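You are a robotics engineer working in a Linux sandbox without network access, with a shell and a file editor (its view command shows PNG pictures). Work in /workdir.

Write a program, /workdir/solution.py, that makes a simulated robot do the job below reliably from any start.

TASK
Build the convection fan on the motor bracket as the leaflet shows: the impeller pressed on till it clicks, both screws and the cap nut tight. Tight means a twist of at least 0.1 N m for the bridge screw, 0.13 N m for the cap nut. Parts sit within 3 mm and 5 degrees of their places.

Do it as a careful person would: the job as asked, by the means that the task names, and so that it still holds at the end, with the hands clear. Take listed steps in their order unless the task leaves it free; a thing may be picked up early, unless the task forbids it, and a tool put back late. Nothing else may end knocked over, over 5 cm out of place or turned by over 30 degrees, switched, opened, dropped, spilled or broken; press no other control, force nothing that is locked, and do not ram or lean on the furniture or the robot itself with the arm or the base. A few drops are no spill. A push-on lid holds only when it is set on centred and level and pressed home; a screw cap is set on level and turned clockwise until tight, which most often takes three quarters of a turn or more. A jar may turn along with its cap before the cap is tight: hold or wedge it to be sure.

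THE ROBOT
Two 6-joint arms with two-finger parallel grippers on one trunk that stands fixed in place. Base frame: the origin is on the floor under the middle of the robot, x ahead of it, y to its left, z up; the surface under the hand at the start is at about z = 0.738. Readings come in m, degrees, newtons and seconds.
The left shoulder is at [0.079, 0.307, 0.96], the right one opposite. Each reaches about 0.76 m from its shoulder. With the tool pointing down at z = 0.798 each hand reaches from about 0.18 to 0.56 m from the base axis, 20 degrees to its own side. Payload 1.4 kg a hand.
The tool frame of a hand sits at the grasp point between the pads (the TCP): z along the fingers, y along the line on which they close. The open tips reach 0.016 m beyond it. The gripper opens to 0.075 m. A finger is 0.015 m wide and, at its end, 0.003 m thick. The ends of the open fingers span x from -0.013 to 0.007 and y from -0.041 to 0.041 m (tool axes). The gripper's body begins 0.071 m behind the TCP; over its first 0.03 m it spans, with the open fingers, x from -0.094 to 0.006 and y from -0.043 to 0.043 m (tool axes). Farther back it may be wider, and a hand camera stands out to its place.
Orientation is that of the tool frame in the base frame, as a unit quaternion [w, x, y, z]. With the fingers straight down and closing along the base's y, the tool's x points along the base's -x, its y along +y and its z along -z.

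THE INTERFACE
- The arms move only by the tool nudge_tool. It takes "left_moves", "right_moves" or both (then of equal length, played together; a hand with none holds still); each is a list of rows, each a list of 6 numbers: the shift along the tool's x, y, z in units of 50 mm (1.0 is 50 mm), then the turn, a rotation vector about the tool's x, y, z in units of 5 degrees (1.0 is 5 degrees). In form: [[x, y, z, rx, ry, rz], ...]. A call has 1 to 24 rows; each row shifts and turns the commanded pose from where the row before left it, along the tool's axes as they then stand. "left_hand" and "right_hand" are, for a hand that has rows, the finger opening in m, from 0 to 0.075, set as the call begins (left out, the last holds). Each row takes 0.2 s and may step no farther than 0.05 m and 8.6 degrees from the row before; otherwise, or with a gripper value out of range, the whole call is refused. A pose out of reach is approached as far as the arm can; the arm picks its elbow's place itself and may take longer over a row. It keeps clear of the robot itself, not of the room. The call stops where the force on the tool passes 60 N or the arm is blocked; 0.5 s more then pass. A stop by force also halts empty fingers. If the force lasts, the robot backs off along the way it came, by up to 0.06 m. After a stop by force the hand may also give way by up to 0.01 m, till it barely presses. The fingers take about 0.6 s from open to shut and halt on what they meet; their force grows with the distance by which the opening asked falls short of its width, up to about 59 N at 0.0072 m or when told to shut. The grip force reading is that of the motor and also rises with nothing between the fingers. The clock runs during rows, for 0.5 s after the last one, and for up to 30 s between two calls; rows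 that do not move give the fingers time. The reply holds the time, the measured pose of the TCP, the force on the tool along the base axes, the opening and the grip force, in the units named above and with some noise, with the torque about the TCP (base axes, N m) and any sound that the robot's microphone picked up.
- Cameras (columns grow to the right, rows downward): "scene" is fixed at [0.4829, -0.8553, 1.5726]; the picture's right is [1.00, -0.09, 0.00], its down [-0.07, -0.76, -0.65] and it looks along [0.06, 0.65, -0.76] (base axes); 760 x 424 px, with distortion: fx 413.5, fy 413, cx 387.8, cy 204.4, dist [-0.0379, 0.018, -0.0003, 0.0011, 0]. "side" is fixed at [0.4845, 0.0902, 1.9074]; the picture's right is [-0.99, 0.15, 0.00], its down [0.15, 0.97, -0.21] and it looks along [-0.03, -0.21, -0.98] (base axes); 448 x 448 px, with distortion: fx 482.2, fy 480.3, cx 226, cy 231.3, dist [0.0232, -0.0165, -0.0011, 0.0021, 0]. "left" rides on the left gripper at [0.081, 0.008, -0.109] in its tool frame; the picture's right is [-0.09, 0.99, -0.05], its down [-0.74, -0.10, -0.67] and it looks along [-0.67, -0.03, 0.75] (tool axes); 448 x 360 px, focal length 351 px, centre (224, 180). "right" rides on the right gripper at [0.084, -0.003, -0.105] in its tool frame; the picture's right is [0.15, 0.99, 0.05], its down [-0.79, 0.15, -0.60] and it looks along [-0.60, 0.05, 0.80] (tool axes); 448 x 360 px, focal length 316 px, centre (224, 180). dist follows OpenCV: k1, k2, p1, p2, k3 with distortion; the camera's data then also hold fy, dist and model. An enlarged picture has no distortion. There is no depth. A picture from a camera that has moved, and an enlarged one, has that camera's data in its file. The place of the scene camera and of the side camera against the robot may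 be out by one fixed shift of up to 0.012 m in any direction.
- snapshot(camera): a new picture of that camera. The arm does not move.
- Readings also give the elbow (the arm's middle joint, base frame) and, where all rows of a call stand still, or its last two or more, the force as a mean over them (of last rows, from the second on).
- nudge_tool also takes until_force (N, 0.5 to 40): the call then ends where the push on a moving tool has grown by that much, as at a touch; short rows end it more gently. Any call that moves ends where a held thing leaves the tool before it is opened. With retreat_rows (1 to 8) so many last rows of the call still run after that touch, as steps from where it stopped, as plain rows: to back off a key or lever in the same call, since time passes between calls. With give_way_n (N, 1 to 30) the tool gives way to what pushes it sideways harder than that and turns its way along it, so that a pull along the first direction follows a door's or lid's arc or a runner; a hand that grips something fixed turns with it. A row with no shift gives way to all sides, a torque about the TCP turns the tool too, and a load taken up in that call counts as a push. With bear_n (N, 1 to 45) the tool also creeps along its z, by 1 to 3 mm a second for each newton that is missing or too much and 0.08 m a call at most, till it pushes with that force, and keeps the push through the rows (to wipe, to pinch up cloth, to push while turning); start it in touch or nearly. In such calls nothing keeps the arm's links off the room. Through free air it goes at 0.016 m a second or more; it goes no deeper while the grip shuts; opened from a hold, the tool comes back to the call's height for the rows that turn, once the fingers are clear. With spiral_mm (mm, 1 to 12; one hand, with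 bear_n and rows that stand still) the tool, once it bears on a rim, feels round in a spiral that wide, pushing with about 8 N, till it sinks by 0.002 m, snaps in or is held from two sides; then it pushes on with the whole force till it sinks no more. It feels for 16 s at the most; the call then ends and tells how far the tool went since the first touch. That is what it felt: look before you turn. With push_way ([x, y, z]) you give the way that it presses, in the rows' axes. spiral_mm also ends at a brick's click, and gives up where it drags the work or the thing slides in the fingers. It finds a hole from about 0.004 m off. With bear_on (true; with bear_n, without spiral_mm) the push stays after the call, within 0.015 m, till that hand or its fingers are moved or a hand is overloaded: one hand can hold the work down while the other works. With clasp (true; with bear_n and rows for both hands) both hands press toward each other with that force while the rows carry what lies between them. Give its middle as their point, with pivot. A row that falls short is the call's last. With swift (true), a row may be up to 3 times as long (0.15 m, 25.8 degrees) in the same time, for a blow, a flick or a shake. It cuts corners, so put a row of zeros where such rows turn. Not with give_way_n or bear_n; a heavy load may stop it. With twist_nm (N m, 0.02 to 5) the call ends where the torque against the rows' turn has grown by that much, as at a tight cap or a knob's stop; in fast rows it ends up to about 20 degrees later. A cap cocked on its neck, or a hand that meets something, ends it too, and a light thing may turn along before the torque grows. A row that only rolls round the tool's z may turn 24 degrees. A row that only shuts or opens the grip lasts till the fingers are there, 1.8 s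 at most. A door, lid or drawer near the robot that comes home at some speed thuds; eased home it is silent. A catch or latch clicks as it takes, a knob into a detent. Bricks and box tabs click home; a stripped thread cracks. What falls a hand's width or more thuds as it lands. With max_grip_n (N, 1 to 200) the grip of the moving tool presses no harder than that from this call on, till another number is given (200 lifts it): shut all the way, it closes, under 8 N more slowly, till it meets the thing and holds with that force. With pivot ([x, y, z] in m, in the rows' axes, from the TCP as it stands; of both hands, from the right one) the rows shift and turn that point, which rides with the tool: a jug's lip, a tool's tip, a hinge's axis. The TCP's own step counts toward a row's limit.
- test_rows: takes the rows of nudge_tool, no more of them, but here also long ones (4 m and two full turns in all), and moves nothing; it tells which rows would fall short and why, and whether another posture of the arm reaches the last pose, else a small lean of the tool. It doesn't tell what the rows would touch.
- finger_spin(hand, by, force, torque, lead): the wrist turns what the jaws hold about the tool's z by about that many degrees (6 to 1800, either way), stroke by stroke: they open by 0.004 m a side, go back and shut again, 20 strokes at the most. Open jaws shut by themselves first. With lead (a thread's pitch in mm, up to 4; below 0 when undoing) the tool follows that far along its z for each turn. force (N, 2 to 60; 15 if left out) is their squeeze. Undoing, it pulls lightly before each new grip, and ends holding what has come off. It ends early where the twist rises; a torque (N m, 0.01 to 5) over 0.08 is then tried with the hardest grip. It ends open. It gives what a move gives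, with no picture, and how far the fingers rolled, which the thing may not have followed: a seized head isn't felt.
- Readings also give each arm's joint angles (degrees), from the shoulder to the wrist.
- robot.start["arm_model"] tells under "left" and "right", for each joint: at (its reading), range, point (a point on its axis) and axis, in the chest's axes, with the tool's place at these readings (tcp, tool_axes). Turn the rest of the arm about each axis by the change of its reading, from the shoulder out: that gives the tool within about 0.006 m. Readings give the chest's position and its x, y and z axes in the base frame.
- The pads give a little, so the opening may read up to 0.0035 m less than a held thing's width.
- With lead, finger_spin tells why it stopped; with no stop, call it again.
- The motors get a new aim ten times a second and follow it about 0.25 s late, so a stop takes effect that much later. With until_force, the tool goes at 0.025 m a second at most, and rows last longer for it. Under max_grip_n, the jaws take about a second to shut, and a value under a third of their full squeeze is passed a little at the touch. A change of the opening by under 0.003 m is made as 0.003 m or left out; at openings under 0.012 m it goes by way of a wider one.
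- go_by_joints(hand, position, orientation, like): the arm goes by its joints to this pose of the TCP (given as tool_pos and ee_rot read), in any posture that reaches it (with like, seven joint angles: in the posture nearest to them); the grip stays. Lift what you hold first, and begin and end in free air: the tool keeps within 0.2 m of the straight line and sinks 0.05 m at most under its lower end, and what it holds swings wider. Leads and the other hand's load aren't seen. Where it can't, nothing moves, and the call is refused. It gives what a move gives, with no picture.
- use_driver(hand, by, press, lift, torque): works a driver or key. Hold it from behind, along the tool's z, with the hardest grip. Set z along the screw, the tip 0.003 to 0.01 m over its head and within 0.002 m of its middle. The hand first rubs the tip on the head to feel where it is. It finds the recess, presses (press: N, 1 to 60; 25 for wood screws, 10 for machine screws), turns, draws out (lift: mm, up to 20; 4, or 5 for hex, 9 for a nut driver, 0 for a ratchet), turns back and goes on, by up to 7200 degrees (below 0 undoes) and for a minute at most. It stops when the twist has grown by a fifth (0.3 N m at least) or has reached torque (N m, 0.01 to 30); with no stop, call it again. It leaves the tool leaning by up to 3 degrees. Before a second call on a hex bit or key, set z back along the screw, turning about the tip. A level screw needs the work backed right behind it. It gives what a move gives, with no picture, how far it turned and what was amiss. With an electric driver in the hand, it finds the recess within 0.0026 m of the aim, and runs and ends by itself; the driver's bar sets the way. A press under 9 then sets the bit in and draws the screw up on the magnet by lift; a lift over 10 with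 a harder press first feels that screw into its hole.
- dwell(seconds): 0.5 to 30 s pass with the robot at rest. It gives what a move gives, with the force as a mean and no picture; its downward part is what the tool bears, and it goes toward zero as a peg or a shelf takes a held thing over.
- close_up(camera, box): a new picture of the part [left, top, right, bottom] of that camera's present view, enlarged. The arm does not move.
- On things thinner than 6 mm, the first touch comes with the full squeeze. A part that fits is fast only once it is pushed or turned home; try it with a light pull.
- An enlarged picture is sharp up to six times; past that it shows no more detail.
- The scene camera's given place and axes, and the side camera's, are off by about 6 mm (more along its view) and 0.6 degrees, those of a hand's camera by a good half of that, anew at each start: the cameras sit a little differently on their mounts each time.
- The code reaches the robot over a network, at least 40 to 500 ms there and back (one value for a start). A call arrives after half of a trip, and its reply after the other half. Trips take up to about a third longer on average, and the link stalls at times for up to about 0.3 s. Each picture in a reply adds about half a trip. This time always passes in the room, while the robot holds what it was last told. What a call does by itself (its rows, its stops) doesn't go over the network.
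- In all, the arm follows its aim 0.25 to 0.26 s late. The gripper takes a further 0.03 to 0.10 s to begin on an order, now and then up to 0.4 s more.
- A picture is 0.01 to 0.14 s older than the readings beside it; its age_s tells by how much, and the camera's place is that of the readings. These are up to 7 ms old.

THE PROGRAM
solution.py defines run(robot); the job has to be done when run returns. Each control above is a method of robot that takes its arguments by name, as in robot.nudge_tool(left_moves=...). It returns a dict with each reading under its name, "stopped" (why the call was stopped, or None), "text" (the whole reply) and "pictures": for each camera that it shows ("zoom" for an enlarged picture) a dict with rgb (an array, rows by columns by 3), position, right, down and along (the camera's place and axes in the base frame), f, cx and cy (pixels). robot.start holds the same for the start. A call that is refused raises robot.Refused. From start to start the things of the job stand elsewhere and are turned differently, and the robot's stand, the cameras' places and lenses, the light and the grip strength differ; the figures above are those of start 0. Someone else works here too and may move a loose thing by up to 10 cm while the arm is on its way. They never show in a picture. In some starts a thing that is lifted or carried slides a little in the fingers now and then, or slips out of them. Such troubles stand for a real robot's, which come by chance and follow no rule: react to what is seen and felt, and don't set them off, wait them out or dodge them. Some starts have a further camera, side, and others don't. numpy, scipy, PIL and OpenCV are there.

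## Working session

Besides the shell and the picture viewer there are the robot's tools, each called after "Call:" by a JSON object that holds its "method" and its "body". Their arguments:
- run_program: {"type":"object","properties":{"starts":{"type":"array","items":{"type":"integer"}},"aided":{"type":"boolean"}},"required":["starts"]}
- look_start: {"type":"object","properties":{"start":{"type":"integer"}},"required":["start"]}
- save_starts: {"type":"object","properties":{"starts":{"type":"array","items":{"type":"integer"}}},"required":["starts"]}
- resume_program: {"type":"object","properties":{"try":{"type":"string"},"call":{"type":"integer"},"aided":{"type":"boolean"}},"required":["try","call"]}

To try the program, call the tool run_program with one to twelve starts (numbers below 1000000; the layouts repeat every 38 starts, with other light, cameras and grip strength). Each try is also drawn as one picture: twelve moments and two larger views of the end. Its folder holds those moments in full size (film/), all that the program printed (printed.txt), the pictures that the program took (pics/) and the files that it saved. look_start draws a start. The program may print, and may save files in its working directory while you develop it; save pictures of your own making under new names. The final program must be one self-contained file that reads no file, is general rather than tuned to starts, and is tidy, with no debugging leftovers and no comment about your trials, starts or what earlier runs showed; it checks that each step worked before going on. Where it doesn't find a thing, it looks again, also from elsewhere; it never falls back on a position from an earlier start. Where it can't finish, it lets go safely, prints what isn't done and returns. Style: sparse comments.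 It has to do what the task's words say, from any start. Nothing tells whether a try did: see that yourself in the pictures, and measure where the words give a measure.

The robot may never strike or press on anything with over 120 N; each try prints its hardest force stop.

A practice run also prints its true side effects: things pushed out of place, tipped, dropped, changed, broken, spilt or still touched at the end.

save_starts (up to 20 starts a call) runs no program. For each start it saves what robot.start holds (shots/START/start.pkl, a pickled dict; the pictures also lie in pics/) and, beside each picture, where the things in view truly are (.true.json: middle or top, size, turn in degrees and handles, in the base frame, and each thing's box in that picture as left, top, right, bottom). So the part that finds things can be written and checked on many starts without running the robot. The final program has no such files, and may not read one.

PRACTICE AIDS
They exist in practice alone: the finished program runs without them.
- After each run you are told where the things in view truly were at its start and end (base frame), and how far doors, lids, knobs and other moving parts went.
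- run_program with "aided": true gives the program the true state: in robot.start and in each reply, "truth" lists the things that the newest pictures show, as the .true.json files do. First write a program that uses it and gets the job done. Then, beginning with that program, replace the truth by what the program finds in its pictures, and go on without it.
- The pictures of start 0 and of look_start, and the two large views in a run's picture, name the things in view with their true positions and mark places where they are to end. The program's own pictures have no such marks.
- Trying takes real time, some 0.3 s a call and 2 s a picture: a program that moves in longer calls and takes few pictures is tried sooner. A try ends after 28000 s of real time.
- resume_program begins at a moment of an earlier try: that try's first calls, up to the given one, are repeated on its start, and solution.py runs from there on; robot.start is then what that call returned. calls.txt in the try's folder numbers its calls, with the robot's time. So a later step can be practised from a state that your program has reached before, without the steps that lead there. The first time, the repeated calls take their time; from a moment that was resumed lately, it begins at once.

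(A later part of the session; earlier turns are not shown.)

```bash
cd /workdir && cat src/j_skills.py
```

```text
# ---------------------------------------------------------------- handling

# For threaded parts: their height when tight, and the height of the fingertips that turn them.
THREADS = {'screw': (51.8 * MM, 64.6 * MM), 'nut': (116 * MM, 119 * MM)}
TURN = 2 * np.pi
SHUT, ROLLS = 3 * MM, np.array([-90, 0, 90]) * DEG


class Lost(Trouble):
    """A thing is not where it was thought to be."""

    def __init__(self, thing):
        super().__init__(f'the {thing.kind} is not where it should be')
        self.thing = thing


class Seat:
    """Where a part belongs on the bracket, and the rim of the other part at which it is threaded on."""

    def __init__(self, kind, x, z, guide, rim, top):
        self.kind, self.guide, self.done = kind, guide, False
        self.place, self.rim, self.top = np.array([x, 0, z]) * MM, np.array([x, 0, rim]) * MM, top * MM
        self.clear()

    def clear(self):
        self.part, self.tries, self.rounds, self.turned = None, 0, 0, 0.0

    def target(self, site):
        turns = {'stator': TURNS[:1], 'bridge': TURNS[::12]}.get(self.kind, TURNS)
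        return Target([site @ yawed(turn, self.place) for turn in turns], self.top + 0.015 - self.place[2],
                      {'screw': 60, 'rotor': 32, 'nut': 12, 'impeller': 10}.get(self.kind, 25) * DEG,
                      {'screw': 3, 'nut': 0, 'impeller': 0, 'bridge': 0}.get(self.kind, 12) * MM)


def leaflet():
    on_shaft = ('rotor', 118.7, 126.7)
    return [*(Seat('long spacer', x, 7, 'bracket', 58, 58) for x in (-26, 26)),
            Seat('rotor', 0, 8, 'bracket', 18, 50), Seat('stator', 0, 23, 'bracket', 58, 126.7),
            *(Seat('short spacer', x, 43, 'bracket', 58, 58) for x in (-26, 26)),
            Seat('bush', 0, 43, *on_shaft), Seat('bridge', 0, 55, *on_shaft),
            *(Seat('screw', x, 57.5, 'bridge', 9, 64) for x in (-26, 26)),
            Seat('disc', 0, 73, *on_shaft), Seat('collar', 0, 85, *on_shaft), Seat('impeller', 0, 97, *on_shaft),
            Seat('washer', 0, 112, *on_shaft), Seat('nut', 0, 121, *on_shaft)]


def poke(arm, point, askew, tilt, roll):
    """The tool's pose with its shut fingertips resting on a point."""
    T = pose(point, hand_axes(bearing(point - arm.base) + askew, tilt) @ rot(UP * roll)) @ pose(-TIP)
    return pose(UP * (point[2] - tips(T, SHUT))) @ T


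class Hands(Bench):
    """Takes things, carries them and sets them down."""

    def travel(self, arm, T, opening=None):
        if not arm.partner.busy:
            self.park(arm.partner)
        arm.parked = False
        self.move(arm, T, opening)

    def move(self, arm, T, opening=None):
        """Goes to T by a free way. The fingers are set at once, or on arrival if they have no room here."""
        space, goal = Space(self, arm), np.clip(arm.joints(T), LOWEST + DEG, HIGHEST - DEG)
        if opening and min(space.hand_room(arm.pose(), width) for width in np.linspace(arm.width, opening, 7)) > 8 * MM:
            arm.follow(space.route(goal, max(arm.width, opening)), opening)
        else:
            arm.follow(space.route(goal, arm.width))
            if opening:
                arm.grip(opening)

    def park(self, arm):
        if not arm.parked:
            self.move(arm, pose(arm.base + [0.2, -0.22 * arm.mirror, 0.04], hand_axes(-0.8 * arm.mirror, 10 * DEG)))
            arm.parked = True

    def withdraw(self, arm, least=0.03, margin=0.0):
        """Rises straight up until nothing stands between the fingers or in the held part, nor within a margin of them."""
        low = arm.held.points() if arm.held else apply(arm.pose(), [TIP])
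        points = Space(self, arm).points
        near = cKDTree(low[:, :2]).query(points[:, :2])[0] < (5 * MM if arm.held else arm.width / 2) + margin
        height = max(least, points[near, 2].max(initial=0) + 0.015 - low[:, 2].min())
        goal = arm.pose()[2, 3] + min(height, 0.13)
        for tolerance in (MM, 7 * MM, 7 * MM):
            if goal - arm.pose()[2, 3] > tolerance:
                arm.rise(goal - arm.pose()[2, 3], (5 if arm.held else 8) * MM)
        arm.busy = False

    def look(self, arm, thing, doubt=None, turn=0):
        """Measures a thing, and its neighbours, with the arm's camera."""
        margin = 0 if doubt is None else 2.4 * doubt[0, 0] ** 0.5
        view = self.zoom(arm.side, thing.place(thing.middle), thing.size + 0.008 + margin)
        faint = thing.parent is not self.top and thing.pose()[2, 2] < 0.5
        found = self.measure(view, thing, doubt, 0.33 - 0.09 * faint if thing.kind == 'screw' else 0.45, turn)
        if found:
            self.measure_others(view, thing.place(), thing.size + 0.02, thing)
        return found

    def peer(self, point):
        """Brings a free hand's camera close over a point, from a side that it has not looked from yet. Gives that arm."""
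        options, arms = [], [arm for arm in self.arms if not (arm.held or arm.partner.held or arm.busy)]
        for arm, tilt, roll, lean, distance in itertools.product(
                arms, (-0.3, 0, 0.25, 0.5, 0.75), (-1.6, -0.8, 0, 0.8, 1.6), (-0.45, 0, 0.45), (0.13, 0.2)):
            axes = hand_axes(bearing(point - arm.base), tilt, lean) @ rot(UP * roll)
            T = pose(point, axes) @ pose([0.4 * (distance - 0.05), 0, -distance])
            eye = apply(T, arm.mount[:3, 3])
            cost = (0.3 * awkwardness(arm.joints(T)) + 2 * angle_between(eye - point, UP) ** 2 + 5 * distance + 0.5 * arm.parked
                    + sum(3 * np.exp(-(norm(eye - other) / 0.08) ** 2) for other in self.eyes[-4:]))
            options.append((cost, arm, T, eye))
        spaces = {arm: Space(self, arm) for arm in arms}
        free = (option for option in sorted(options, key=lambda option: option[0])
                if option[0] < np.inf and spaces[option[1]].room(option[1].joints(option[2]), 0.075) > 0.02)
        for _, arm, T, eye in itertools.islice(free, 4):
            self.eyes.append(eye)
            with suppress(Blocked):
                self.travel(arm, T, 0.075)
                return arm
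        return None

    def vantages(self, arm, point):
        """Arms to look at a point with: the given one where it stands, then from two more places."""
        return filter(None, itertools.chain([arm], map(self.peer, [point] * 2)))

    def examine(self, arm, thing):
        """Makes sure of a loose thing that may have shifted a little."""
        doubt = thing.doubt(deviations(6, 0, 0, 6), pivot=thing.middle)
        if not any(self.look(eye, thing, doubt, np.pi) for eye in self.vantages(arm, thing.place(thing.middle))):
            raise Lost(thing)

    def measure_others(self, view, point, radius, done, guide=None, arm=None):
        """Measures what stands round a point, and gives what was seen. A guide is sought farther afield."""
        near = [thing for thing in self.things if thing is not done and norm(thing.points() - point, axis=1).min() < radius]
        return [thing for thing in sorted(near, key=lambda thing: -thing.size) if self.measure(
            view, thing, thing.doubt(deviations(0.8, 0.3, 0.2, 1.5)) if thing is guide else None, 0.5, astray=arm)]

    def pick(self, hold):
        arm, thing = hold.arm, hold.thing

        def aim(distance):
            return pose(hold.back * distance) @ thing.pose() @ hold.grip
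        say('PICK', thing.kind, thing.place() / MM, arm.side, 'tilt', hold.tilt / DEG, 'room', hold.room / MM, 'cost', hold.cost, hold.style, 'q', arm.joints(hold.tool) / DEG)
        space, wide = Space(self, arm), min(hold.width + 0.026, 0.075)
        distance = max((0.045, 0.065, 0.09, 0.12), key=lambda d: (
            slack(arm.joints(aim(d))) > 0, min(space.hand_room(aim(d), wide), 0.012) + 6 * MM * hold.in_sight(d)))
        hidden = not hold.in_sight(distance)
        if hidden:
            self.examine(None, thing)
        self.travel(arm, aim(distance), wide)
        seen = self.look(arm, thing, thing.doubt(deviations(6, 0, 0, 6), pivot=thing.middle), np.pi)
        if not (seen or hidden):
            self.failed.append(hold.tool)
            raise Lost(thing)
        planned, hold = hold, Hold(Space(self, arm, [thing]), thing, thing.pose(), hold.style, bearing(aim(0)[:3, 1]), hold.tilt)
        if hold.check() > planned.cost + 1.5 or norm(untwist(inv(planned.tool) @ hold.tool) / deviations(12, 12, 12, 12)) > 1:
            raise Trouble(f'the {thing.kind} has moved')
        if space.hand_room(aim(distance), hold.opening) > 6 * MM:
            distance = min(distance, np.ptp(thing.points()[:, 2]) + 6 * MM)
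        self.failed.append(hold.tool)
        arm.relax()
        arm.go(aim(distance), opening=hold.opening)
        if not self.look(arm, thing, thing.doubt(deviations(1.5 if seen else 3, 0.5, 0, 1))) and hold.in_sight(distance):
            raise Trouble(f'the {thing.kind} cannot be made out between the fingers')
        if hold.room < 5 * MM:
            arm.trim(PAD, apply(aim(distance), PAD), max(0.25 * hold.room, 0.5 * MM), tries=4)
        start = arm.pose()
        arm.follow(arm.line(start, pose(apply(aim(0), PAD) - apply(start, PAD)) @ start, 4 * MM))
        arm.trim(PAD, apply(aim(0), PAD), 1.2 * MM, tries=3)
        say('pick miss', (arm.pose() - aim(0))[:3] @ [*PAD, 1] / MM)
        arm.grip(0, 4)
        say('width', arm.width / MM, arm.reply[arm.side + '_grasp_force'], tr(thing.kind))
        if not -4 * MM < arm.width - hold.width < 3 * MM:
            arm.grip(hold.opening)
            raise Trouble(f'the grip on the {thing.kind} missed')
        self.failed.clear()
        self.attach(hold)
        self.withdraw(arm)

    def attach(self, hold):
        """The jaws have centred and squared the thing."""
        arm, thing = hold.arm, hold.thing
        T = inv(arm.pose()) @ thing.pose()
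        spot, across = apply(T, hold.spot), np.array([0, 1.0, 0])
        axis, axes = hold.style.axis, T[:3, :3] @ rot(UP * hold.style.turn)
        width = across - axes[:, 2] * axes[1, 2] if axis is None else axes[:, axis] * np.sign(axes[1, axis])
        squared = np.eye(3) if hold.blind else swing(width, across)
        thing.fix(arm, arm.pose() @ pose(spot * [1, 0, 1], squared) @ pose(-spot) @ T)
        thing.loosen(thing.doubt(np.array([1 * MM, 0.4 * MM, 0.8 * MM, 0.5 * DEG, DEG, 0.5 * DEG]), arm.pose()[:3, :3], hold.spot))
        arm.held, arm.hold = thing, hold
        arm.drag.carry(thing.weight)

    def check_held(self, arm, view):
        thing, errors = arm.held, np.array([3 * MM, 0.2 * MM, 3 * MM, 0.3 * DEG, 6 * DEG, 0.3 * DEG])
        before, slip = thing.local(), thing.doubt(errors, arm.pose()[:3, :3], arm.hold.spot)
        if thing.kind in ('disc', 'impeller', 'bracket'):
            slip += thing.doubt(deviations(0, 0, 0, 4), pivot=arm.hold.spot)
        thing.loosen(slip / 2500)
        least, turn = 0.33 if thing.kind in ('screw', 'bracket') else 0.4, np.pi * (thing.kind == 'impeller')
        if not arm.holding() or not any(self.measure(view, thing, slip * k, least, turn) for k in (1, 6)):
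            raise Lost(thing)
        if angle_between(before[:3, 2], thing.local()[:3, 2]) > 6 * DEG or norm((before - thing.local())[:3, 3]) > 6 * MM:
            raise Trouble(f'the {thing.kind} has slid in the fingers')

    def release(self, arm):
        thing = arm.held
        thing.weight = max(arm.drag.x[arm.drag.weight][0], 0)
        arm.drag.carry(0)
        arm.send(arm.rows_to(arm.command(arm.q, push=1)) + [STILL])
        space, floor = Space(self, arm), tips(arm.pose(), arm.width) + 2 * MM
        thing.fix(self.top, thing.pose())
        arm.held, wide = None, min(arm.hold.width + 0.022, 0.075)
        arm.grip(arm.hold.width + RELEASE)
        if thing.kind != 'bracket' and min(space.hand_room(arm.pose(), wide - less, floor) for less in (0, 8 * MM)) > 5 * MM:
            arm.grip(wide, 0)
        self.withdraw(arm)

    def set_down(self, arm, T):
        thing = arm.held

        def over(height):
            return pose(UP * height) @ T @ inv(thing.local())
        say('SET DOWN', thing.kind, T[:3, 3] / MM, T[2, 2], 'q', arm.joints(over(0)) / DEG)
        self.travel(arm, over(0.025))
        if not arm.hold.blind:
            self.check_held(arm, self.zoom(arm.side, thing.place(thing.middle), thing.size + 0.012))
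        arm.relax()
        gap = max(0, self.level() - tips(over(0), arm.width))
        arm.go(over(gap + 6 * MM), 5 * MM)
        for depth in (2 * MM, 5 * MM, 8 * MM):
            arm.go(over(gap - depth), 2 * MM, free=False)
            say('lower', (thing.place() - T[:3, 3]) / MM, arm.reply[arm.side + '_contact_force'], tr(thing.kind))
            if thing.place()[2] - T[2, 3] > gap - depth + 2 * MM:
                break
        self.release(arm)
        thing.fix(self.top, pose((thing.place() - T[:3, 3]) * [1, 1, 0]) @ T)
        thing.loosen(thing.doubt(deviations(2, 0.1, 0.1, 3), pivot=thing.middle))
        self.examine(arm, thing)

    def draw(self, thing):
        """Slides a part that no hand can take toward a handier place, with fingertips on top of it. Tells if it could."""
        spaces, points = {arm: Space(self, arm, [thing]) for arm in self.arms}, thing.points()
        others = cKDTree(Space(self, self.arms[0], [thing] + [rest for rest in self.things if (
            rest.kind, thing.kind) == ('rest', 'washer')]).points[:, :2])
        rise = points[norm((points - thing.place(thing.middle))[:, :2], axis=1) < 0.012, 2].max() - thing.place(thing.middle)[2]

        def at(arm, tilt, roll, shift=0.0):
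            return pose(shift + np.zeros(3)) @ poke(arm, thing.place(thing.middle) + UP * rise, 0, tilt, roll)

        def room(shift):
            return min(others.query((points + shift)[:, :2])[0].min(), self.inland(thing.place(thing.middle) + shift))

        def cost(way):
            arm, tilt, roll, shift = way
            return (40 * abs(norm((thing.place() + shift - arm.base)[:2]) - 0.38) + 30 * max(0.04 - room(shift), 0) + tilt ** 2
                    + sum(spaces[arm].cost(at(arm, tilt, roll, end), 0, 8 * MM) for end in (0, shift, UP * 0.03)))
        shifts = [rot(UP * turn)[0] * 0.035 for turn in TURNS[::2]]
        shifts = [shift for shift in shifts if min(room(shift * k / 4) for k in (1, 2, 3, 4)) >= min(room(0 * shift), 4 * MM)]
        best = min(itertools.product(self.arms, np.arange(-32, 65, 8) * DEG, ROLLS, shifts), key=cost, default=None)
        if best is None or cost(best) == np.inf or rise > 0.02:
            return False
        arm, way, shift = best[0], best[:3], best[3]
        say('DRAW', thing.kind, arm.side, np.array(way[1:]) / DEG, shift / MM, cost(best), tr(thing.kind))
        self.travel(arm, at(*way, UP * 0.03), SHUT)
        if not self.look(arm, thing, thing.doubt(deviations(6, 0, 0, 6), pivot=thing.middle), np.pi):
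            self.examine(None, thing)
            self.travel(arm, at(*way, UP * 0.03), SHUT)
        arm.relax()
        arm.go(at(*way, UP * 4 * MM), 5 * MM)
        arm.trim(TIP, apply(at(*way, UP * 4 * MM), TIP), MM, tries=3)
< truncated lines 269-389 >
... 1, 0, a * side, b * side, keyed * side * (-1) ** (k // 2)])
                shift = way * [0, 0, 0, size / 0.24, size / 0.2, size / 0.3] + down * (2 + k) * MM
                rows += arm.rows_to(arm.command(q + shift, way)) + [STILL]
        arm.send(rows + arm.rows_to(arm.command(q)))

    def touch(self, arm, guide, spot, over):
        """Learns the held part's height by setting it down on a spot of the guide."""
        thing = arm.held

        def height():
            return (thing.place() - guide.place(spot))[2:]
        arm.go(over(guide.place(spot), 5 * MM), 5 * MM)
        for depth in np.arange(2, 15, 3) * MM:
            arm.go(over(guide.place(spot), -depth), 2 * MM, free=False)
            say('touch', (thing.place() - guide.place(spot)) / MM, arm.reply[arm.side + '_contact_force'])
            if arm.reply[arm.side + '_contact_force'][2] > 2.2 or height() > 5.5 * MM - depth:
                self.belief.fade(arm.wobble[:3], 1, np.eye(3) * (height() / 2) ** 2)
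                self.belief.learn(height, thing.slots() + guide.slots(), np.eye(1) / (0.3 * MM) ** 2)
                return arm.rise(4 * MM, 2 * MM)
        raise Trouble(f'the {guide.kind} is not felt under the {thing.kind}')

    def centre(self, arm, point, over, tolerance):
        yaw = bearing(over(point, 0)[:3, 1]) if arm.held.kind in KEYED else None
        arm.trim(arm.held.local()[:3, 3], point, tolerance, yaw, False)

    def thread(self, arm, seat, over):
        """Brings the held part over the seat's rim, and feels it on."""
        thing, guide, space = arm.held, self.mounted[seat.guide], Space(self, arm)

        def rim():
            return guide.place(seat.rim)

        def depth():
            return (rim() - thing.place())[2]
        heights = self.mounted['bracket'].place()[2] + seat.top - rim()[2] + np.array([0.015, 0.04, 0.06, 0.08])
        self.travel(arm, max((over(rim(), height) for height in heights), key=lambda T: (
            slack(arm.joints(T)) > 0, min(space.hand_room(T, arm.width), 9 * MM))))
        if not (self.inspect(arm, guide, rim()) or self.inspect(arm, guide, rim(), self.fixed) or arm.hold.tries > 1):
            raise Trouble('the fan is not in sight')
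        arm.relax()
        if thing.kind == 'screw':
            self.touch(arm, guide, seat.rim * [1.27, 1, 1], over)
        for attempt in range(7):
            way = arm.downward(thing.local()[:3, 3])[1]
            arm.follow(arm.line(over(rim(), -depth()), over(rim() - way * 4 * MM, 0), 4 * MM))
            if attempt % 2 == 0:
                self.inspect(arm, guide, rim(), self.fixed if attempt == 2 else ())
            offset = rot(UP * (2.4 * attempt + arm.hold.tries))[0] * 0.5 * MM * np.sqrt(attempt)
            self.centre(arm, rim() + offset, over, 0.3 * MM if seat.guide == 'bracket' else 0.5 * MM)
            for deep in [4.5 * MM] if thing.kind in THREADS else [4.5 * MM, 8 * MM]:
                if depth() < deep / 2:
                    down = arm.downward(thing.local()[:3, 3])[0] * (deep - depth())
                    arm.follow([arm.q + down * share for share in (0.25, 0.5, 0.75, 1)], free=False)
                    say('peck', thing.kind, attempt, (thing.place() - rim()) / MM, arm.reply[arm.side + '_contact_force'], rel(thing))
                if depth() < deep / 2:
                    if norm((thing.place() - rim())[:2]) > 4.5 * MM:
                        raise Trouble(f'the {thing.kind} is pushed aside')
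                    self.wiggle(arm, arm.pose(), 5 * MM)
                    say('wiggled', (thing.place() - rim()) / MM, rel(thing))
                if depth() < deep / 2:
                    break
            else:
                return
        raise Trouble(f'the {thing.kind} does not go on')

    def slide(self, arm, seat, over, short):
        """Lowers a threaded part to its seat, or `short` of it, and works it past snags. Gives the height left."""
        thing, snags = arm.held, 0
        near = (2 if thing.kind in (*KEYED, *THREADS, 'rotor') else 5) * MM

        def home():
            return self.mounted['bracket'].place(seat.place)

        def height():
            return (thing.place() - home())[2]
        while snags < 5 and height() > short + 1.2 * MM:
            wanted = max(height() - (0.016 if height() + seat.place[2] > 0.09 else 0.01), short or -3 * MM)
            arm.follow(arm.line(over(home(), height()), over(home(), wanted), 4 * MM), free=False)
            stuck = height()
            if stuck > max(wanted + 3 * MM, near):
                say('stuck', wanted / MM, (thing.place() - home()) / MM, arm.reply[arm.side + '_contact_force'], rel(thing))
                arm.follow([arm.joints(over(home(), stuck + 1.5 * MM))], free=False)
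                if thing.kind == 'bridge' and stuck < 6 * MM:
                    self.inspect(arm, None, home())
                    self.centre(arm, home() + UP * stuck, over, 0.8 * MM)
                self.wiggle(arm, over(home(), stuck), 9 * MM)
                snags += 1
            elif wanted <= short:
                break
        say('slid', short / MM, (thing.place() - home()) / MM, arm.reply[arm.side + '_contact_force'], rel(thing))
        return height()

    def press(self, arm, seat, over):
        """Pushes the held part on, harder and harder, till it clicks."""
        home, arm.heard = self.mounted['bracket'].place(seat.place), ''
        for push in range(8, 63, 6):
            arm.send(arm.rows_to(arm.command(arm.joints(over(home, (arm.held.place() - home)[2])), push=push)) + [STILL])
            say('press', push, (arm.held.place() - home) / MM, arm.reply[arm.side + '_contact_force'], rel(arm.held))
            if 'click' in arm.heard or 'snap' in arm.heard:
                return True
        return False

    def mount(self, arm, seat, goal, short):
        thing, bracket = arm.held, self.mounted['bracket']
        goal = inv(bracket.pose()) @ goal

        def over(point, height):
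            return pose(point + UP * height, (bracket.pose() @ goal)[:3, :3]) @ inv(thing.local())
        say('MOUNT', thing.kind, arm.side, 'short', short / MM, 'q', arm.joints(over(bracket.place(seat.place), 0)) / DEG)
        self.thread(arm, seat, over)
        left = self.slide(arm, seat, over, short)
        if left > min(short + 2.5 * MM, 4.5 * MM) if thing.kind in THREADS else left > seat.top - seat.place[2] - 4 * MM:
            raise Trouble(f'the {thing.kind} does not go in far enough')
        clicked = thing.kind != 'impeller' or self.press(arm, seat, over)
        self.release(arm)
        self.assume(thing, seat.place, 0 if thing.kind in KEYED else yaw_of(goal), 2)
        if seat.guide == 'rotor' or thing.kind == 'stator':
            self.mounted['rotor'].loosen(self.mounted['rotor'].doubt(deviations(0.05, 0, 0.5, 0)))
        seen = self.seated(arm, thing, seat.place[2] + (3 * MM if clicked else MM), 10)
        say('seated', seen, thing.local()[:3, 3] / MM, thing.local()[:2, 2] / DEG, rel(thing))
        if not seen:
            raise Trouble(f'the {thing.kind} is not home')
        self.assume(thing, seat.place, 0 if thing.kind in KEYED else yaw_of(thing.local()), 0.7)
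        self.mounted[thing.kind], seat.part = thing, thing

    def assume(self, thing, place, yaw, height_error):
        bracket = self.mounted['bracket']
        thing.fix(bracket, bracket.pose() @ yawed(yaw, place))
        across, tilt = (0.2, 1.5) if thing.kind == 'rotor' else (0.5, 0.5)
        thing.loosen(thing.doubt(deviations(across, height_error, tilt, 0.7)))

    def seated(self, arm, thing, limit, height_error):
        """Whether a part on the fan is seen to lie no higher than the limit."""
        doubt, high = thing.doubt(deviations(0.3, height_error, 1, 2)), 0
        for eye in self.vantages(arm, thing.place(thing.middle)):
            self.review(eye.side)
            if self.look(eye, thing, doubt, np.pi * (thing.kind in ('disc', 'impeller'))):
                high += 1
                if thing.local()[2, 3] < limit or high > 1:
                    break
        if not high:
            say('unseen', rel(thing))
            raise Lost(thing)
        return thing.local()[2, 3] < limit

    def review(self, camera, shift=3):
        """Measures the whole fan anew, in case it has shifted on the bench by some millimetres."""
        bracket = self.mounted['bracket']
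        view = self.zoom(camera, bracket.place(UP * 0.04), 0.074 + 2 * shift * MM)
        seen = self.measure(view, bracket, bracket.doubt(deviations(shift, 0, 0, 3)), 0.5, 2 * (shift - 3) * DEG)
        for impeller in [thing for thing in self.things if thing.kind == 'impeller' and thing.parent is bracket and not seen]:
            bracket.loosen(bracket.doubt(deviations(shift / 2, 0, 0, 1)))  # the impeller hides the rest
            seen = self.measure(view, impeller, impeller.doubt(deviations(0.3, 0.5, 0.3, 4)), 0.5, np.pi)
        self.measure_others(view, bracket.place(), 0.13, bracket)
        return seen

    def sector(self, arm, thing, tool, width):
        """The longest run of clockwise turns about a part through which the hand can take this pose."""
        space, axis = Space(self, arm, [thing]), thing.place()

        def free(turn):
            T = yawed(turn, axis) @ pose(-axis) @ tool
            q = arm.joints(T)
            return slack(q) > 2 * DEG and min(space.hand_room(T, width, apply(T, TIP)[2] + 4 * MM), space.link_room(q)) > 3 * MM
        turns = arm.joints(tool)[5] - np.arange(-112, 113, 8) * DEG
        return max((list(run) for good, run in itertools.groupby(turns, free) if good), key=len, default=[])

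    def tighten(self, seat, helper):
        """Turns a screw or the nut tight, while the other hand holds against it."""
        thing, bracket, (tight, level) = seat.part, self.mounted['bracket'], THREADS[seat.kind]
        opening, spot = (GRIPS[thing.kind][0].width + 9) * MM, np.array([seat.place[0], 0, level])

        def at(turn, lift=0.0):
            return upright(bracket.place(spot + UP * lift), turn)
        seat.tries += 1
        if seat.kind == 'nut':
            self.wedge(helper)
        turns, arm = max(((self.sector(arm, thing, at(0), opening), arm) for arm in self.arms if not arm.busy),
                         key=lambda pair: len(pair[0]) - 4 * (pair[1] is helper))
        if seat.kind == 'screw' and turns and seat.tries < 4:
            with suppress(Blocked):
                self.steady(arm.partner, [arm.surface(arm.joints(at(turn))) for turn in np.linspace(turns[0], turns[-1], 4)])
                turns = self.sector(arm, thing, at(0), opening)
        if len(turns) < 4:
            raise Trouble(f'there is no room to turn the {thing.kind}')
        spare = min(2 * (seat.tries - 1 - seat.rounds), len(turns) // 4)
        turns, middle = turns[spare:len(turns) - spare], turns[len(turns) // 2]
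        say('TIGHTEN', arm.side, turns[0] / DEG, turns[-1] / DEG)
        self.travel(arm, at(middle, 0.027), opening)
        self.review(arm.side)
        if not self.look(arm, thing, thing.doubt(deviations(0.3, 3, 1, 0))) and seat.tries > 1:
            self.seated(None, thing, np.inf, 3)
            self.travel(arm, at(middle, 0.027), opening)
        arm.go(at(middle), 4 * MM)
        spinner = Spinner(arm, seat, bracket.place(spot), turns, opening)
        felt = spinner.drive_nut() if seat.kind == 'nut' else spinner.drive_screw()
        seat.rounds += 1
        arm.grip(opening, 1)
        arm.rise(0.027, 5 * MM)
        self.assume(thing, [seat.place[0], 0, tight], 0, 1.5)
        self.mounted['bridge'].loosen(self.mounted['bridge'].doubt(deviations(0.5, 0.3, 0.3, 1)))
        down = self.seated(arm, thing, tight + 2.5 * MM, 4)
        say('tight', down, felt, thing.local()[:3, 3] / MM, rel(thing))
        if not (down and felt or seat.rounds > 1 and (down or felt)):
            raise Trouble(f'the {thing.kind} is not tight yet')
        if not felt:
            print(f'The {thing.kind} is down, but the fingers slip on it before the full twist is felt.')
        if arm.partner.busy:
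            self.park(arm)
            self.withdraw(arm.partner, 0.05)

    def steady(self, arm, swept):
        """Holds the bracket down by its plate, clear of the points that the other arm will sweep."""
        bracket, spaces = self.mounted['bracket'], {0: Space(self, arm, extra=swept), 0.04: Space(self, arm)}

        def at(spot, askew, tilt, roll, lift=0.0):
            return poke(arm, bracket.place([*spot, 7 * MM + lift]), askew, tilt, roll)

        def cost(way):
            return (way[2] - 40 * DEG) ** 2 + sum(spaces[h].cost(at(*way, h), self.level() + 9 * MM, 0.022) for h in spaces)
        spots = itertools.product(np.linspace(-0.067, 0.067, 4), (-0.044, 0.044))
        way = min(itertools.product(spots, np.linspace(-0.8, 0.8, 5), np.arange(30, 61, 10) * DEG, ROLLS), key=cost)
        say('STEADY', arm.side, way[0], np.array(way[1:]) / DEG, cost(way), arm.joints(at(*way)) / DEG)
        if cost(way) == np.inf:
            raise Blocked('the plate is out of reach')
        self.travel(arm, at(*way, 0.04), SHUT)
        self.review(arm.side)
        arm.relax()
        arm.go(at(*way), 5 * MM, free=False)
        arm.send([row for push in (2, 4, 6, 8) for row in arm.rows_to(arm.command(arm.joints(at(*way)), push=push))])
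        say('steady', apply(inv(bracket.pose()) @ arm.pose(), TIP) / MM, arm.reply[arm.side + '_contact_force'], tr('bracket'))
        arm.busy = True

    def wedge(self, arm):
        """Puts shut fingertips between two vanes of the impeller, so that the rotor cannot turn along."""
        impeller = self.mounted['impeller']
        space, toward = Space(self, arm, (impeller,)), bearing(arm.base - impeller.place())

        def at(gap, tilt, roll, lift=0.0):
            gap += wrap(yaw_of(impeller.pose()) + np.pi / 8 - gap, np.pi / 4)
            axes = hand_axes(np.pi + (gap + toward) / 2, tilt) @ rot(UP * roll)
            return pose(impeller.place() + rot(UP * gap) @ [0.049, 0, 0.01 + lift], axes) @ pose(-TIP)

        def cost(way):
            return 2 * (way[0] - toward) ** 2 + 9 * (way[1] - 65 * DEG) ** 2 + (way[2] > 0) + sum(
                awkwardness(q) + tightness(space.room(q, 0), 0.02) for q in (arm.joints(at(*way, h)) for h in (0, 0.05)))
        first = toward + wrap(yaw_of(impeller.pose()) + np.pi / 8 - toward, np.pi / 4)
        way = min(itertools.product(first + np.arange(-1, 2) * np.pi / 4, np.array([48, 55, 65, 75]) * DEG,
                                    np.array([-90, 90]) * DEG), key=cost)
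        say('WEDGE', np.array(way) / DEG, toward / DEG, cost(way))
        self.travel(arm, at(*way, 0.05), SHUT)
        arm.relax()
        for lift in (0.022, 0):
            if not any(self.look(arm, impeller, impeller.doubt(deviations(off, off, 0.3, 4)), np.pi) for off in (0.5, 3)):
                raise Trouble('the impeller cannot be made out')
            arm.go(at(*way, lift), 5 * MM)
        arm.busy = True
```

```bash
cd /workdir && sed -n 266,392p src/j_skills.py
```

```text
        arm.relax()
        arm.go(at(*way, UP * 4 * MM), 5 * MM)
        arm.trim(TIP, apply(at(*way, UP * 4 * MM), TIP), MM, tries=3)
        arm.go(at(*way, -UP * MM), 2 * MM, free=False)
        say('draw', (apply(arm.pose(), TIP) - thing.place()) / MM, arm.reply[arm.side + '_contact_force'], tr(thing.kind))
        arm.go(at(*way, shift), 3 * MM, free=False, push=2 + thing.weight)
        say('drawn', (apply(arm.pose(), TIP) - thing.place()) / MM, arm.reply[arm.side + '_contact_force'], tr(thing.kind))
        thing.fix(self.top, pose(shift) @ thing.pose())
        thing.loosen(thing.doubt(deviations(6, 0.3, 0.1, 3), pivot=thing.middle))
        self.withdraw(arm)
        self.examine(arm, thing)
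        return True


def upright(point, turn):
    """The tool's pose with the fingers straight down and their tips at a point."""
    return pose(point, hand_axes(turn)) @ pose(-TIP)


class Spinner:
    """Turns a screw or the nut with the fingers, stroke by stroke."""

    def __init__(self, arm, seat, spot, turns, opening):
        self.arm, self.seat, self.spot, self.turns, self.opening = arm, seat, spot, turns, opening
        self.shift, self.idle = np.zeros(3), [0.04] * 4

    def route(self):
        return [self.arm.joints(upright(self.spot + self.shift, turn)) for turn in self.turns]

    def twist(self):
        return self.arm.torque - np.mean(self.idle)

    def holding(self):
        """Whether the part is between the jaws. If so, it has drawn them toward its axis, and the strokes follow."""
        T, held = self.arm.pose(), self.arm.width > self.opening - 0.014
        pull = T[:2, 1] * (T[:2, 1] @ (apply(T, TIP) - self.spot - self.shift)[:2])
        self.shift[:2] = np.clip(self.shift[:2] + 0.5 * held * pull, -4 * MM, 4 * MM)
        return held

    def regrip(self, route, lift=0.0):
        arm = self.arm
        if len(self.idle) % 4 == 0:
            arm.relax()
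        arm.grip(self.opening, 1)
        arm.follow([q for q in route[:0:-1] if q[5] < arm.q[5]] + route[:1], rest=0, free=False)
        self.idle.append(-arm.torque)
        goal = np.append((self.spot + self.shift)[:2], apply(arm.pose(), TIP)[2] + lift)
        arm.trim(TIP, goal, 0.5 * MM if lift else 1.3 * MM, lower=lift > 0, tries=2)
        arm.grip(0, 2)
        say('regrip', apply(inv(arm.pose()), self.spot + self.shift) / MM, self.shift / MM, round(arm.width / MM, 1), arm.reply[arm.side + '_grasp_force'])
        if not self.holding():
            raise Trouble('the fingers find nothing to turn')

    def stroke(self, limit):
        """Turns until the twist reaches the limit. Tells whether it did."""
        arm, start = self.arm, self.arm.q[5]
        ended = arm.follow(self.route(), rest=0, free=False, twist_nm=limit)
        self.seat.turned += arm.q[5] - start
        say('stroke', ended, round((arm.q[5] - start) / DEG), round(self.seat.turned / TURN, 2), (apply(arm.pose(), TIP) - self.spot) / MM, round(arm.width / MM, 1), arm.torque, rel(self.seat.part), tr('rotor')[:1] and tr('rotor')[0][1], tr('bracket'))
        return self.holding() and not ended

    def drive_screw(self):
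        """Turns until the twist has been ample for some strokes. Tells whether it was felt; the fingers may slip early.

        Fingertips that rub on the bridge stop the hand, too, so a stop is tried again with a higher grip."""
        seat, work, felt, stopped = self.seat, 0, False, False
        last = max(6.2 * TURN, seat.turned + TURN)
        while work < 0.33 and seat.turned < last and len(self.idle) < 80:
            self.regrip(self.route(), stopped * MM)
            before, again, stopped = seat.turned, stopped, self.stroke(0.22)
            if stopped:
                work += (again and seat.turned > 3.4 * TURN) + 0.15 * (seat.turned > 4.7 * TURN)
            else:
                work = max(work + (seat.turned - before) * (min(self.twist(), 0.19) - 0.06), 0) * (seat.turned > 4.7 * TURN)
                self.shift[2] = np.clip(self.shift[2] - 0.5 * (apply(self.arm.pose(), TIP) - self.spot)[2], -2 * MM, 2 * MM)
            felt |= work > 0.08
        return felt

    def drive_nut(self):
        """Turns until the twist stops the hand, and then tries in small steps whether the nut stands an ample twist."""
        last, firm = max(8 * TURN, self.seat.turned + 1.5 * TURN), 0
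        while firm < 2 and self.seat.turned < last and len(self.idle) < 60:
            self.regrip(self.route())
            if self.stroke(0.14):
                stops, twists = self.route()[max(len(self.turns) // 2 - 3, 0):][:7], []
                self.regrip(stops)
                for q in [q for pair in zip(stops, stops[1:]) for q in np.linspace(*pair, 3)[1:]]:
                    self.arm.follow([q], free=False)
                    twists.append(self.twist())
                    say('prove', twists[-1], rel(self.seat.part), tr('rotor')[:1] and tr('rotor')[0][1], tr('impeller'))
                    if twists[-1] > 0.21:
                        return True
                firm += np.mean(twists[-4:]) > 0.12
        return firm > 0


class Fitter(Hands):
    """Threads parts on to the fan, presses them home and turns them tight."""

    def __init__(self, robot):
        super().__init__(robot)
        self.mounted = {}

    def inspect(self, arm, guide, rim, cameras=()):
        """Measures the held part and what stands round the rim that it is to meet. Tells whether any of that was seen."""
        thing = arm.held
        middle = thing.place(thing.middle * [1, 1, min(1, 0.02 / thing.middle[2])])
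        centre, radius = (middle + rim) / 2, norm(middle - rim) / 2 + min(thing.size, 0.06) + 4 * MM
        view = self.zoom(arm.side, centre, radius)
        self.check_held(arm, view)
        seen = self.measure_others(view, rim, radius + 0.03, thing, guide, arm)
        for camera in cameras:
            view = self.zoom(camera, centre, radius)
            self.measure(view, thing, least=0.55)
            seen += self.measure_others(view, rim, radius + 0.03, thing)
        return bool(seen)

    def wiggle(self, arm, T, size):
        """Leans lightly downward and shakes the held part to and fro about the tool pose T."""
        q, rows = arm.joints(T), []
        down, keyed = arm.downward(PAD)[0], arm.held.kind in KEYED
        for k, (a, b) in enumerate([(1, 0), (0, 1), (1, 1), (1, -1)]):
            for side in (1, -1):
                way = np.array([0, 1, 0, a * side, b * side, keyed * side * (-1) ** (k // 2)])
                shift = way * [0, 0, 0, size / 0.24, size / 0.2, size / 0.3] + down * (2 + k) * MM
                rows += arm.rows_to(arm.command(q + shift, way)) + [STILL]
        arm.send(rows + arm.rows_to(arm.command(q)))
```

```bash
cd /workdir && cat src/k_find.py
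```

```text
# ---------------------------------------------------------------- finding things

# Where the hands survey from: the bearing toward the middle, the distance, and the tilt, roll and lean of the tool.
LOOKOUTS = [(-35, 0.27, 8, 0, 0), (5, 0.27, 8, 0, 0), (45, 0.27, 8, 0, 0), (45, 0.42, 24, 100, 0), (5, 0.45, 27, 100, 0),
            (5, 0.45, 24, 100, 30), (45, 0.45, 24, 100, 30), (5, 0.45, 27, -100, 0), (-30, 0.42, 24, -100, 0)]
LARGE = ('bracket', 'stator', 'impeller', 'disc')
# Spots on the flat tops of parts, where a small one may come to lie.
LEDGES = {'bracket': list(itertools.product(range(-64, 65, 32), (-36, 0, 36), [7])),
          'stator': list(itertools.product((-20, 20), (-18, 18), [20])), 'bridge': [(x, 0, 9) for x in (-24, 0, 24)],
          'impeller': [rot(UP * turn)[0] * radius + 2 * UP for radius, step in ((25, 6), (52, 3)) for turn in TURNS[1::step]]}


def attitudes(kind, fallen):
    """How a part may lie, the usual way first."""
    usual = {'screw': LYING['screw'], 'washer': pose(UP * 0.012)}.get(kind, np.eye(4))
    other = {**LYING, 'washer': np.eye(4), 'screw': pose(UP * 16.4 * MM, rot([np.pi, 0, 0]))}
    return [usual, other[kind]] if fallen and kind in other else [usual]


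def probes(kind, eye):
    """Some points of a part that show their tone to an eye in the part's frame, and those tones."""
    shapes, points, tones = DRAWINGS[kind], [], []
    for shape in shapes:
        if shape.solid and shape.tone:
            skin = shape.skin(2 * MM)
            inner = skin - np.clip(0.25 * (skin - skin.mean(0)), -3 * MM, 3 * MM)
            keep = ~covered(shapes, eye, skin, -0.03 * MM)
            for hole in shapes:
                if isinstance(hole, Round) and not hole.solid and hole.radius > 8 * MM and kind != 'rotor':
                    keep &= norm(skin - hole.centre - UP * hole.high, axis=1) > hole.radius
            points += list(inner[keep])
            tones += [shape.tone] * keep.sum()
    chosen = np.random.default_rng(0).permutation(len(points))[:48]
    return np.array(points)[chosen], np.array(tones)[chosen]


def carve(sights, level):
    """The cells of the space over the bench through which no picture shows the bare bench."""
    clear = np.zeros((56, 400, 200), np.uint8)
    for view, C in sights:
        bare = cv2.erode(cv2.medianBlur(view.tones()['bench'].astype(np.uint8), 3), None)
        lens = np.array([[view.f, 0, view.centre[0]], [0, view.f, view.centre[1]], [0, 0, 1]]) @ inv(C)[:3]
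        for k, layer in enumerate(clear):
            plane = np.array([[CELL, 0, CORNER[0]], [0, CELL, CORNER[1]], [0, 0, level + k * CELL], [0, 0, 1]])
            layer |= cv2.warpPerspective(bare, lens @ plane, layer.shape[::-1], flags=cv2.WARP_INVERSE_MAP)
    return clear == 0


def opened(mask, *size):
    return cv2.morphologyEx(mask.astype(np.uint8), cv2.MORPH_OPEN, np.ones(size, np.uint8))


def filled(shape, outlines):
    mask = np.zeros(shape, np.uint8)
    for points in outlines:
        cv2.fillConvexPoly(mask, cv2.convexHull(points.round().clip(-3000, 3000).astype(np.int32)), 1)
    return mask


def in_reach(points):
    return (points[:, 0] > 0.17) & (np.hypot(points[:, 0] - 0.08, abs(points[:, 1]) - 0.2) < 0.75)


class Finder(Fitter):
    """Surveys the bench and finds parts by their colours and edges."""

    def __init__(self, robot):
        super().__init__(robot)
        self.fresh, self.doubts, self.last_seen = {}, Counter(), {}

    def tone_share(self, view, tones, points, names):
        """The share of points, along the last but one axis, that show their tone."""
        u = view.pixels(apply(inv(view.frame.pose()), points))
        x, y = np.moveaxis(u.round().clip(0, view.size - 1).astype(int), -1, 0)
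        names = np.broadcast_to(names, x.shape[-1])
        return sum(tones[name][y[..., names == name], x[..., names == name]].sum(-1) for name in set(names)) / len(names)

    def candidates(self, view, tones, kind, attitude):
        """Poses at which a part could lie, by the colours alone, each with a score."""
        C, (points, names) = view.frame.pose(), probes(kind, attitude[2, :3])
        points = apply(attitude, points)
        middle = points.mean(0)
        size = norm(points - middle, axis=1).max()
        step = max(2, int(0.3 * min(size, 2.2 * points.std(0)[:2].min()) * view.f / (C[2, 3] - self.level())))
        pixels = np.mgrid[4:view.size[0] - 4:step, 4:view.size[1] - 4:step].reshape(2, -1).T
        rays = np.column_stack([(pixels - view.centre) / view.f, np.ones(len(pixels))]) @ C[:3, :3].T
        spots = C[:3, 3] + rays * (self.level() + middle[2] - C[2, 3]) / np.minimum(rays[:, 2:], -0.05)
        spots, circle = spots[in_reach(spots)], np.column_stack([np.cos(TURNS), np.sin(TURNS), 0 * TURNS])
        spots = spots[self.tone_share(view, tones, spots[:, None] + circle[::2] * 0.4 * size, names[:12]) > 0.2]
        if len(spots):
            spots = spots[~self.hider(view)(apply(inv(C), spots))]
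        period = SYMMETRY.get(kind, 0) if abs(attitude[2, 2]) > 0.9 else 2 * np.pi
        turns = np.arange(0, period if period > 3 else 1e-3, 30 * DEG if size < 0.02 else 15 * DEG)
        scores = np.zeros((len(turns), len(spots)))
        for row, turn in zip(scores, turns):
            offsets = (points - middle) @ rot(UP * turn).T
            row += self.tone_share(view, tones, spots[:, None] + offsets, names)
            row -= 0.6 * self.tone_share(view, tones, spots[:, None] + offsets * 2.4, names)
        bare = self.tone_share(view, tones, spots[:, None] + circle * (1.4 * size + 6 * MM), 'bench')
        score = scores.max(0) + np.minimum(bare - 0.4, 0.3 * (bare - 0.4))
        found = []
        while len(found) < 4 and score.max(initial=0) > 0.42:
            k = score.argmax()
            found.append((score[k], yawed(turns[scores[:, k].argmax()], spots[k]) @ pose(-middle) @ attitude))
            score[norm(spots - spots[k], axis=1) < 1.5 * size] = 0
        return found

    def overlap(self, thing):
        """The share of a thing that would lie within others."""
        points, inside = apply(thing.pose(), 0.75 * thing.skin + 0.25 * thing.middle), 0
        for other in self.things:
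            if other is not thing:
                inside += Hull(other.skin / MM).distance(apply(inv(other.pose()), points)) < 0
        return np.mean(inside)

    def likeness(self, view, kind, T, off, least):
        """The fit of a part some millimetres off T, if its edges and its colours are there."""
        thing = self.add(kind, T, np.zeros(6))
        thing.fix(view.frame, T)
        fit = self.compare(view, thing, thing.doubt(deviations(off + 50 * thing.size, 3, 1, 5), pivot=thing.middle), np.pi)
        if fit:
            thing.fix(self.top, view.frame.pose() @ fit.T)
            points, names = probes(kind, inv(fit.T)[:3, 3])
            colour = self.tone_share(view, view.tones(), apply(thing.pose(), points), names)
            say('confirm', view.cam, kind, thing.place() / MM, f'{fit.score:.2f} {fit.share:.2f} {fit.count} {colour:.2f} {self.overlap(thing):.2f}'); DBG(view, thing, fit)
            if not (fit.good(least) and fit.share > 0.7 and (colour > 0.55 or kind in LARGE) and self.overlap(thing) < 0.2):
                fit = None
        self.forget(thing)
        return fit

    def confirm(self, camera, kind, T, ledge=None):
        """Takes an enlarged picture of a candidate, and adds the part in the attitude that matches best.

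        Where a ledge is named, T is no more than a spot on that part."""
        thing = self.add(kind, T, np.zeros(6))
        centre, crowded = thing.place(thing.middle), self.overlap(thing) > 0.4
        self.forget(thing)
        floor, off, fallen = (T[2, 3], 7, True) if ledge else (self.level(), 2, kind in self.last_seen)
        view = None if crowded and not ledge else self.zoom(camera, centre, 1.3 * thing.size + (2.5 * off + 5) * MM)
        found = []
        for attitude in attitudes(kind, fallen)[bool(ledge) and kind == 'washer':] if view else []:
            ray, middle = centre - view.frame.place(), apply(attitude, thing.middle)
            spot = centre + ray * (floor + middle[2] - centre[2]) / ray[2]
            fit = self.likeness(view, kind, pose(spot - middle) @ attitude, off, 0.41 if ledge and kind == 'screw' else 0.55)
            found += [(fit, attitude)] if fit else []
        if found:
            fit, attitude = max(found, key=lambda pair: pair[0].score - 0.003 * pair[0].strain)
            T = view.frame.pose() @ fit.T @ inv(attitude)
            thing = self.add(kind, yawed(yaw_of(T), [*T[:2, 3], floor]) @ attitude,
                             deviations(100, 4 if fallen and not ledge else 0.1, 0.1, 20), ledge)
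            self.take(view, thing, fit)
            self.unchart(thing)
            self.fresh[thing] = camera if camera in self.fixed else None
            say('FOUND', kind, thing.place(thing.middle) / MM, round(thing.pose()[2, 2], 1), ledge and ledge.kind, tr(kind))
            if kind == 'washer' and attitude[2, 3] and not self.known('rest'):
                self.fresh[self.add('rest', pose([*thing.place()[:2], self.level()]), deviations(4, 0.1, 0.1, 5))] = None
        return bool(found)

    def unchart(self, thing):
        """A part that was missed at first may stand in the map as clutter."""
        points = thing.points()
        near = cKDTree(points[:, :2]).query(self.clutter[:, :2])[0] < 0.012
        if self.shore is not None and thing.kind not in self.last_seen:
            self.clutter = self.clutter[~near]

    def known(self, kind):
        return [thing for thing in self.things if thing.kind == kind]

    def missing(self):
        return PARTS - Counter(thing.kind for thing in self.things)

    def spot(self, camera, view):
        """Looks for all missing parts in a picture."""
        outlines = [view.pixels(apply(inv(view.frame.pose()) @ thing.pose(), shape.skin(5 * MM)))
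                    for thing in self.things for shape in thing.shapes if shape.solid and thing.kind != 'rest']
        known = cv2.dilate(filled(view.rgb.shape[:2], [u for u in outlines if view.inside(u, -20).any()]), None) > 0
        tones = {tone: mask | known if tone == 'bench' else mask & ~known for tone, mask in view.tones().items()}
        for kind in [kind for kind in self.missing() if all(self.blur(view, twin) < 0.012 for twin in self.known(kind))]:
            found = [entry for attitude in attitudes(kind, kind == 'rotor' and kind in self.last_seen)
                     for entry in self.candidates(view, tones, kind, attitude)]
            for score, T in sorted(found, key=lambda entry: -entry[0])[:self.missing()[kind] + 2]:
                if self.missing()[kind]:
                    say('cand', kind, T[:3, 3] / MM, round(score, 2))
                    self.confirm(camera, kind, T)

    def shows(self, view, thing):
        points = apply(inv(view.frame.pose()) @ thing.pose(), thing.skin[::1 + len(thing.skin) // 60])
        return np.mean(view.inside(view.pixels(points), 8) & ~self.hider(view, thing)(points))

    def blur(self, view, thing):
        return np.trace(self.belief.relation(view.frame, thing)[1][:3, :3]) ** 0.5

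    def scan(self, camera, view):
        """Gets its bearings from the large known things, checks fresh finds from this side, and looks for more."""
        large = [thing for thing in self.things if thing.size > 0.025 and thing.kind != 'rest' and self.shows(view, thing) > 0.4]
        for thing in sorted(large, key=lambda thing: -thing.size):
            self.measure(view, thing, least=0.55)
        for thing in [thing for thing in self.things if self.fresh.get(thing, camera) != camera]:
            if self.shows(view, thing) < 0.7 or self.blur(view, thing) > 0.015:
                continue
            close = self.zoom(camera, thing.place(thing.middle), 1.3 * thing.size + 0.01)
            if self.measure(close, thing, thing.doubt(deviations(1, 0, 0, 3), pivot=thing.middle), 0.5, np.pi):
                del self.fresh[thing]
            elif self.shows(view, thing) > 0.9:
                say('unconfirmed', thing.kind, camera)
                self.doubts[thing] += 1
                if self.doubts[thing] > 2:
                    self.forget(thing)
        for first, second in itertools.combinations(self.things, 2):
            if first.kind == second.kind and norm(first.place(first.middle) - second.place(second.middle)) < 8 * MM:
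                self.forget(second)
        self.spot(camera, view)
        view.maps.clear()

    def visit(self, arm, inward, radius, tilt, roll, lean):
        heading = inward * arm.mirror * DEG
        axes = hand_axes(heading, tilt * DEG, lean * arm.mirror * DEG) @ rot(UP * roll * arm.mirror * DEG)
        self.travel(arm, pose(arm.base + rot(UP * heading) @ [radius, 0, 0.085 if roll else 0.06], axes), 0.075)

    def fixed_views(self, points, radius):
        for arm in self.arms:
            self.park(arm)
        for camera, point in itertools.product(self.fixed, points):
            view = self.zoom(camera, np.array([*point[:2], self.level()]), radius)
            if view:
                yield camera, view

    def close_views(self, points):
        for point in points:
            arm = self.peer(np.array([*point[:2], self.level()]))
            if arm:
                yield arm.side, self.shoot(arm.side)

    def wide_views(self):
        for arm in self.arms:
            yield from self.fixed_views([(0.5, -0.1), (0.5, 0.2), (0.5, -0.4)], 0.2)
            for stop in LOOKOUTS:
                with suppress(Blocked):
                    self.visit(arm, *stop)
                    view = self.shoot(arm.side)
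                    self.measure_fingers(arm, view)
                    yield arm.side, view

    def search_ledges(self, kind):
        """Looks for a small part on top of the flat ones, from two sides."""
        for ledge in [thing for thing in self.things if thing.kind in LEDGES and kind not in (*LARGE, 'rotor')] * 2:
            arm = self.peer(ledge.place(np.mean(LEDGES[ledge.kind], 0) * MM))
            view = arm and self.shoot(arm.side)
            if self.measure(view, ledge, ledge.doubt(deviations(3, 0, 0, 3), pivot=ledge.middle)):
                spots = ledge.place(np.array(LEDGES[ledge.kind]) * MM)
                hidden = self.hider(view)(apply(inv(view.frame.pose()), spots + UP * 5 * MM))
                if any(self.confirm(arm.side, kind, pose(spot), ledge) for spot in spots[~hidden]):
                    thing = self.things[-1]
                    if any(self.look(eye, thing) for eye in self.vantages(None, thing.place())):
                        return True
                    self.forget(thing)
        return False

    def search(self, kind, thorough=True):
        """Looks for one more part of a kind: where it was last, on other parts and, if thorough, all over the bench."""
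        count, near = len(self.known(kind)), [self.last_seen[kind]] if kind in self.last_seen else []
        grid = [(x, y) for y in np.arange(-0.54, 0.5, 0.14) for x in (0.28, 0.45, 0.62) if self.inland(np.array([x + 0.05, y]))]

        def tour(*views):
            for camera, view in itertools.chain(*views):
                self.scan(camera, view)
                if len(self.known(kind)) > count:
                    return True
            return False
        say('SEARCH', kind, near, thorough, tr(kind))
        return (tour(self.close_views(near * 2), self.fixed_views(near, 0.16)) or self.search_ledges(kind)
                or thorough and tour(self.wide_views() if near else [], self.close_views(grid)))

    def regain(self):
        """Finds where the fan stands, after something may have pushed it. Tells whether it was seen."""
        near = next((arm for arm in self.arms if not arm.parked), None)
        for shift in (4, 20, 45):
            hands = (arm.side for arm in self.vantages(near, self.mounted['bracket'].place()))
            if any(self.review(camera, shift) for camera in itertools.chain(hands, self.fixed)):
                return True
        return False

    def register(self, view, C):
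        """The pose, near C, from which an earlier picture shows the things where they are now known to be."""
        kept = self.belief.x.copy(), self.belief.P.copy()
        self.belief.P *= 0.01
        view.frame = Frame(self.belief, None, C, deviations(3, 3, 0.4, 0.4))
        for thing in sorted(self.things, key=lambda thing: -thing.size):
            if self.shows(view, thing) > 0.5:
                self.measure(view, thing, least=0.55)
        C = view.frame.pose()
        self.belief.x, self.belief.P = kept
        view.maps.clear()
        return C

    def chart(self, solid):
        """Maps the bench's outline, and all that stands on it besides the parts."""
        _, labels, stats, _ = cv2.connectedComponentsWithStats(opened(~solid[0], 5, 5))
        top = filled(labels.shape, [np.argwhere(labels == 1 + stats[1:, cv2.CC_STAT_AREA].argmax())[:, ::-1]])
        self.shore = cv2.distanceTransform(top, cv2.DIST_L2, 5) * CELL
        known = cv2.dilate(filled(top.shape, [cells(thing.points()) for thing in self.things]), None)
        foot = solid[0] & (self.shore > 2 * CELL) & (known == 0)
        leaflets = opened(foot, 5, 5) & cv2.dilate(opened(foot, 41, 13), np.ones((9, 25), np.uint8))
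        heights = opened(foot & (leaflets == 0), 3, 3) * np.maximum(solid.cumprod(0, np.uint8).sum(0, int), 61 * (
            (solid[32:54].mean(0) > 0.9) & solid[:15].all(0)))  # a driver's handle stands out over its shaft
        heights = np.where(leaflets, np.minimum(1.9 * leaflets.cumsum(1), 66), heights)  # leaflets lean back
        x, y = np.meshgrid(*(CORNER[k] + CELL * np.arange(top.shape[1 - k]) for k in (0, 1)))
        beyond = cv2.distanceTransform(1 - top, cv2.DIST_L2, 5) * CELL
        heights[(abs(beyond - 0.06) < CELL / 2) & (y < -0.4) & (x > 0.4)] = 50  # the next table
        body = np.arange(67)[:, None, None] < heights
        k, j, i = np.nonzero(body & ~binary_erosion(body, border_value=1))
        points = np.column_stack([x[j, i], y[j, i], self.level() + (k + 0.5) * CELL])
        self.clutter = points[in_reach(points)]

    def survey(self):
        sights, arms = [], {arm.side: arm for arm in self.arms}
        for arm in self.arms:
            arm.relax()
        for camera, view in self.wide_views():
            self.scan(camera, view)
            sights.append((view, arms.get(camera), arms[camera].q if camera in arms else None))
        for frame in [self.top] + self.known('bracket'):  # from here on, the map is held to these two
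            now = self.belief.x[frame.own]
            self.belief.learn(lambda: self.belief.x[frame.own] - now, frame.own, np.diag(deviations(0.2, 0.2, 1, 0.2) ** -2))
        self.chart(carve([(view, self.register(view, arm.pose(q) @ arm.camera.local() if arm else view.frame.pose()))
                          for view, arm, q in sights], self.level()))
```

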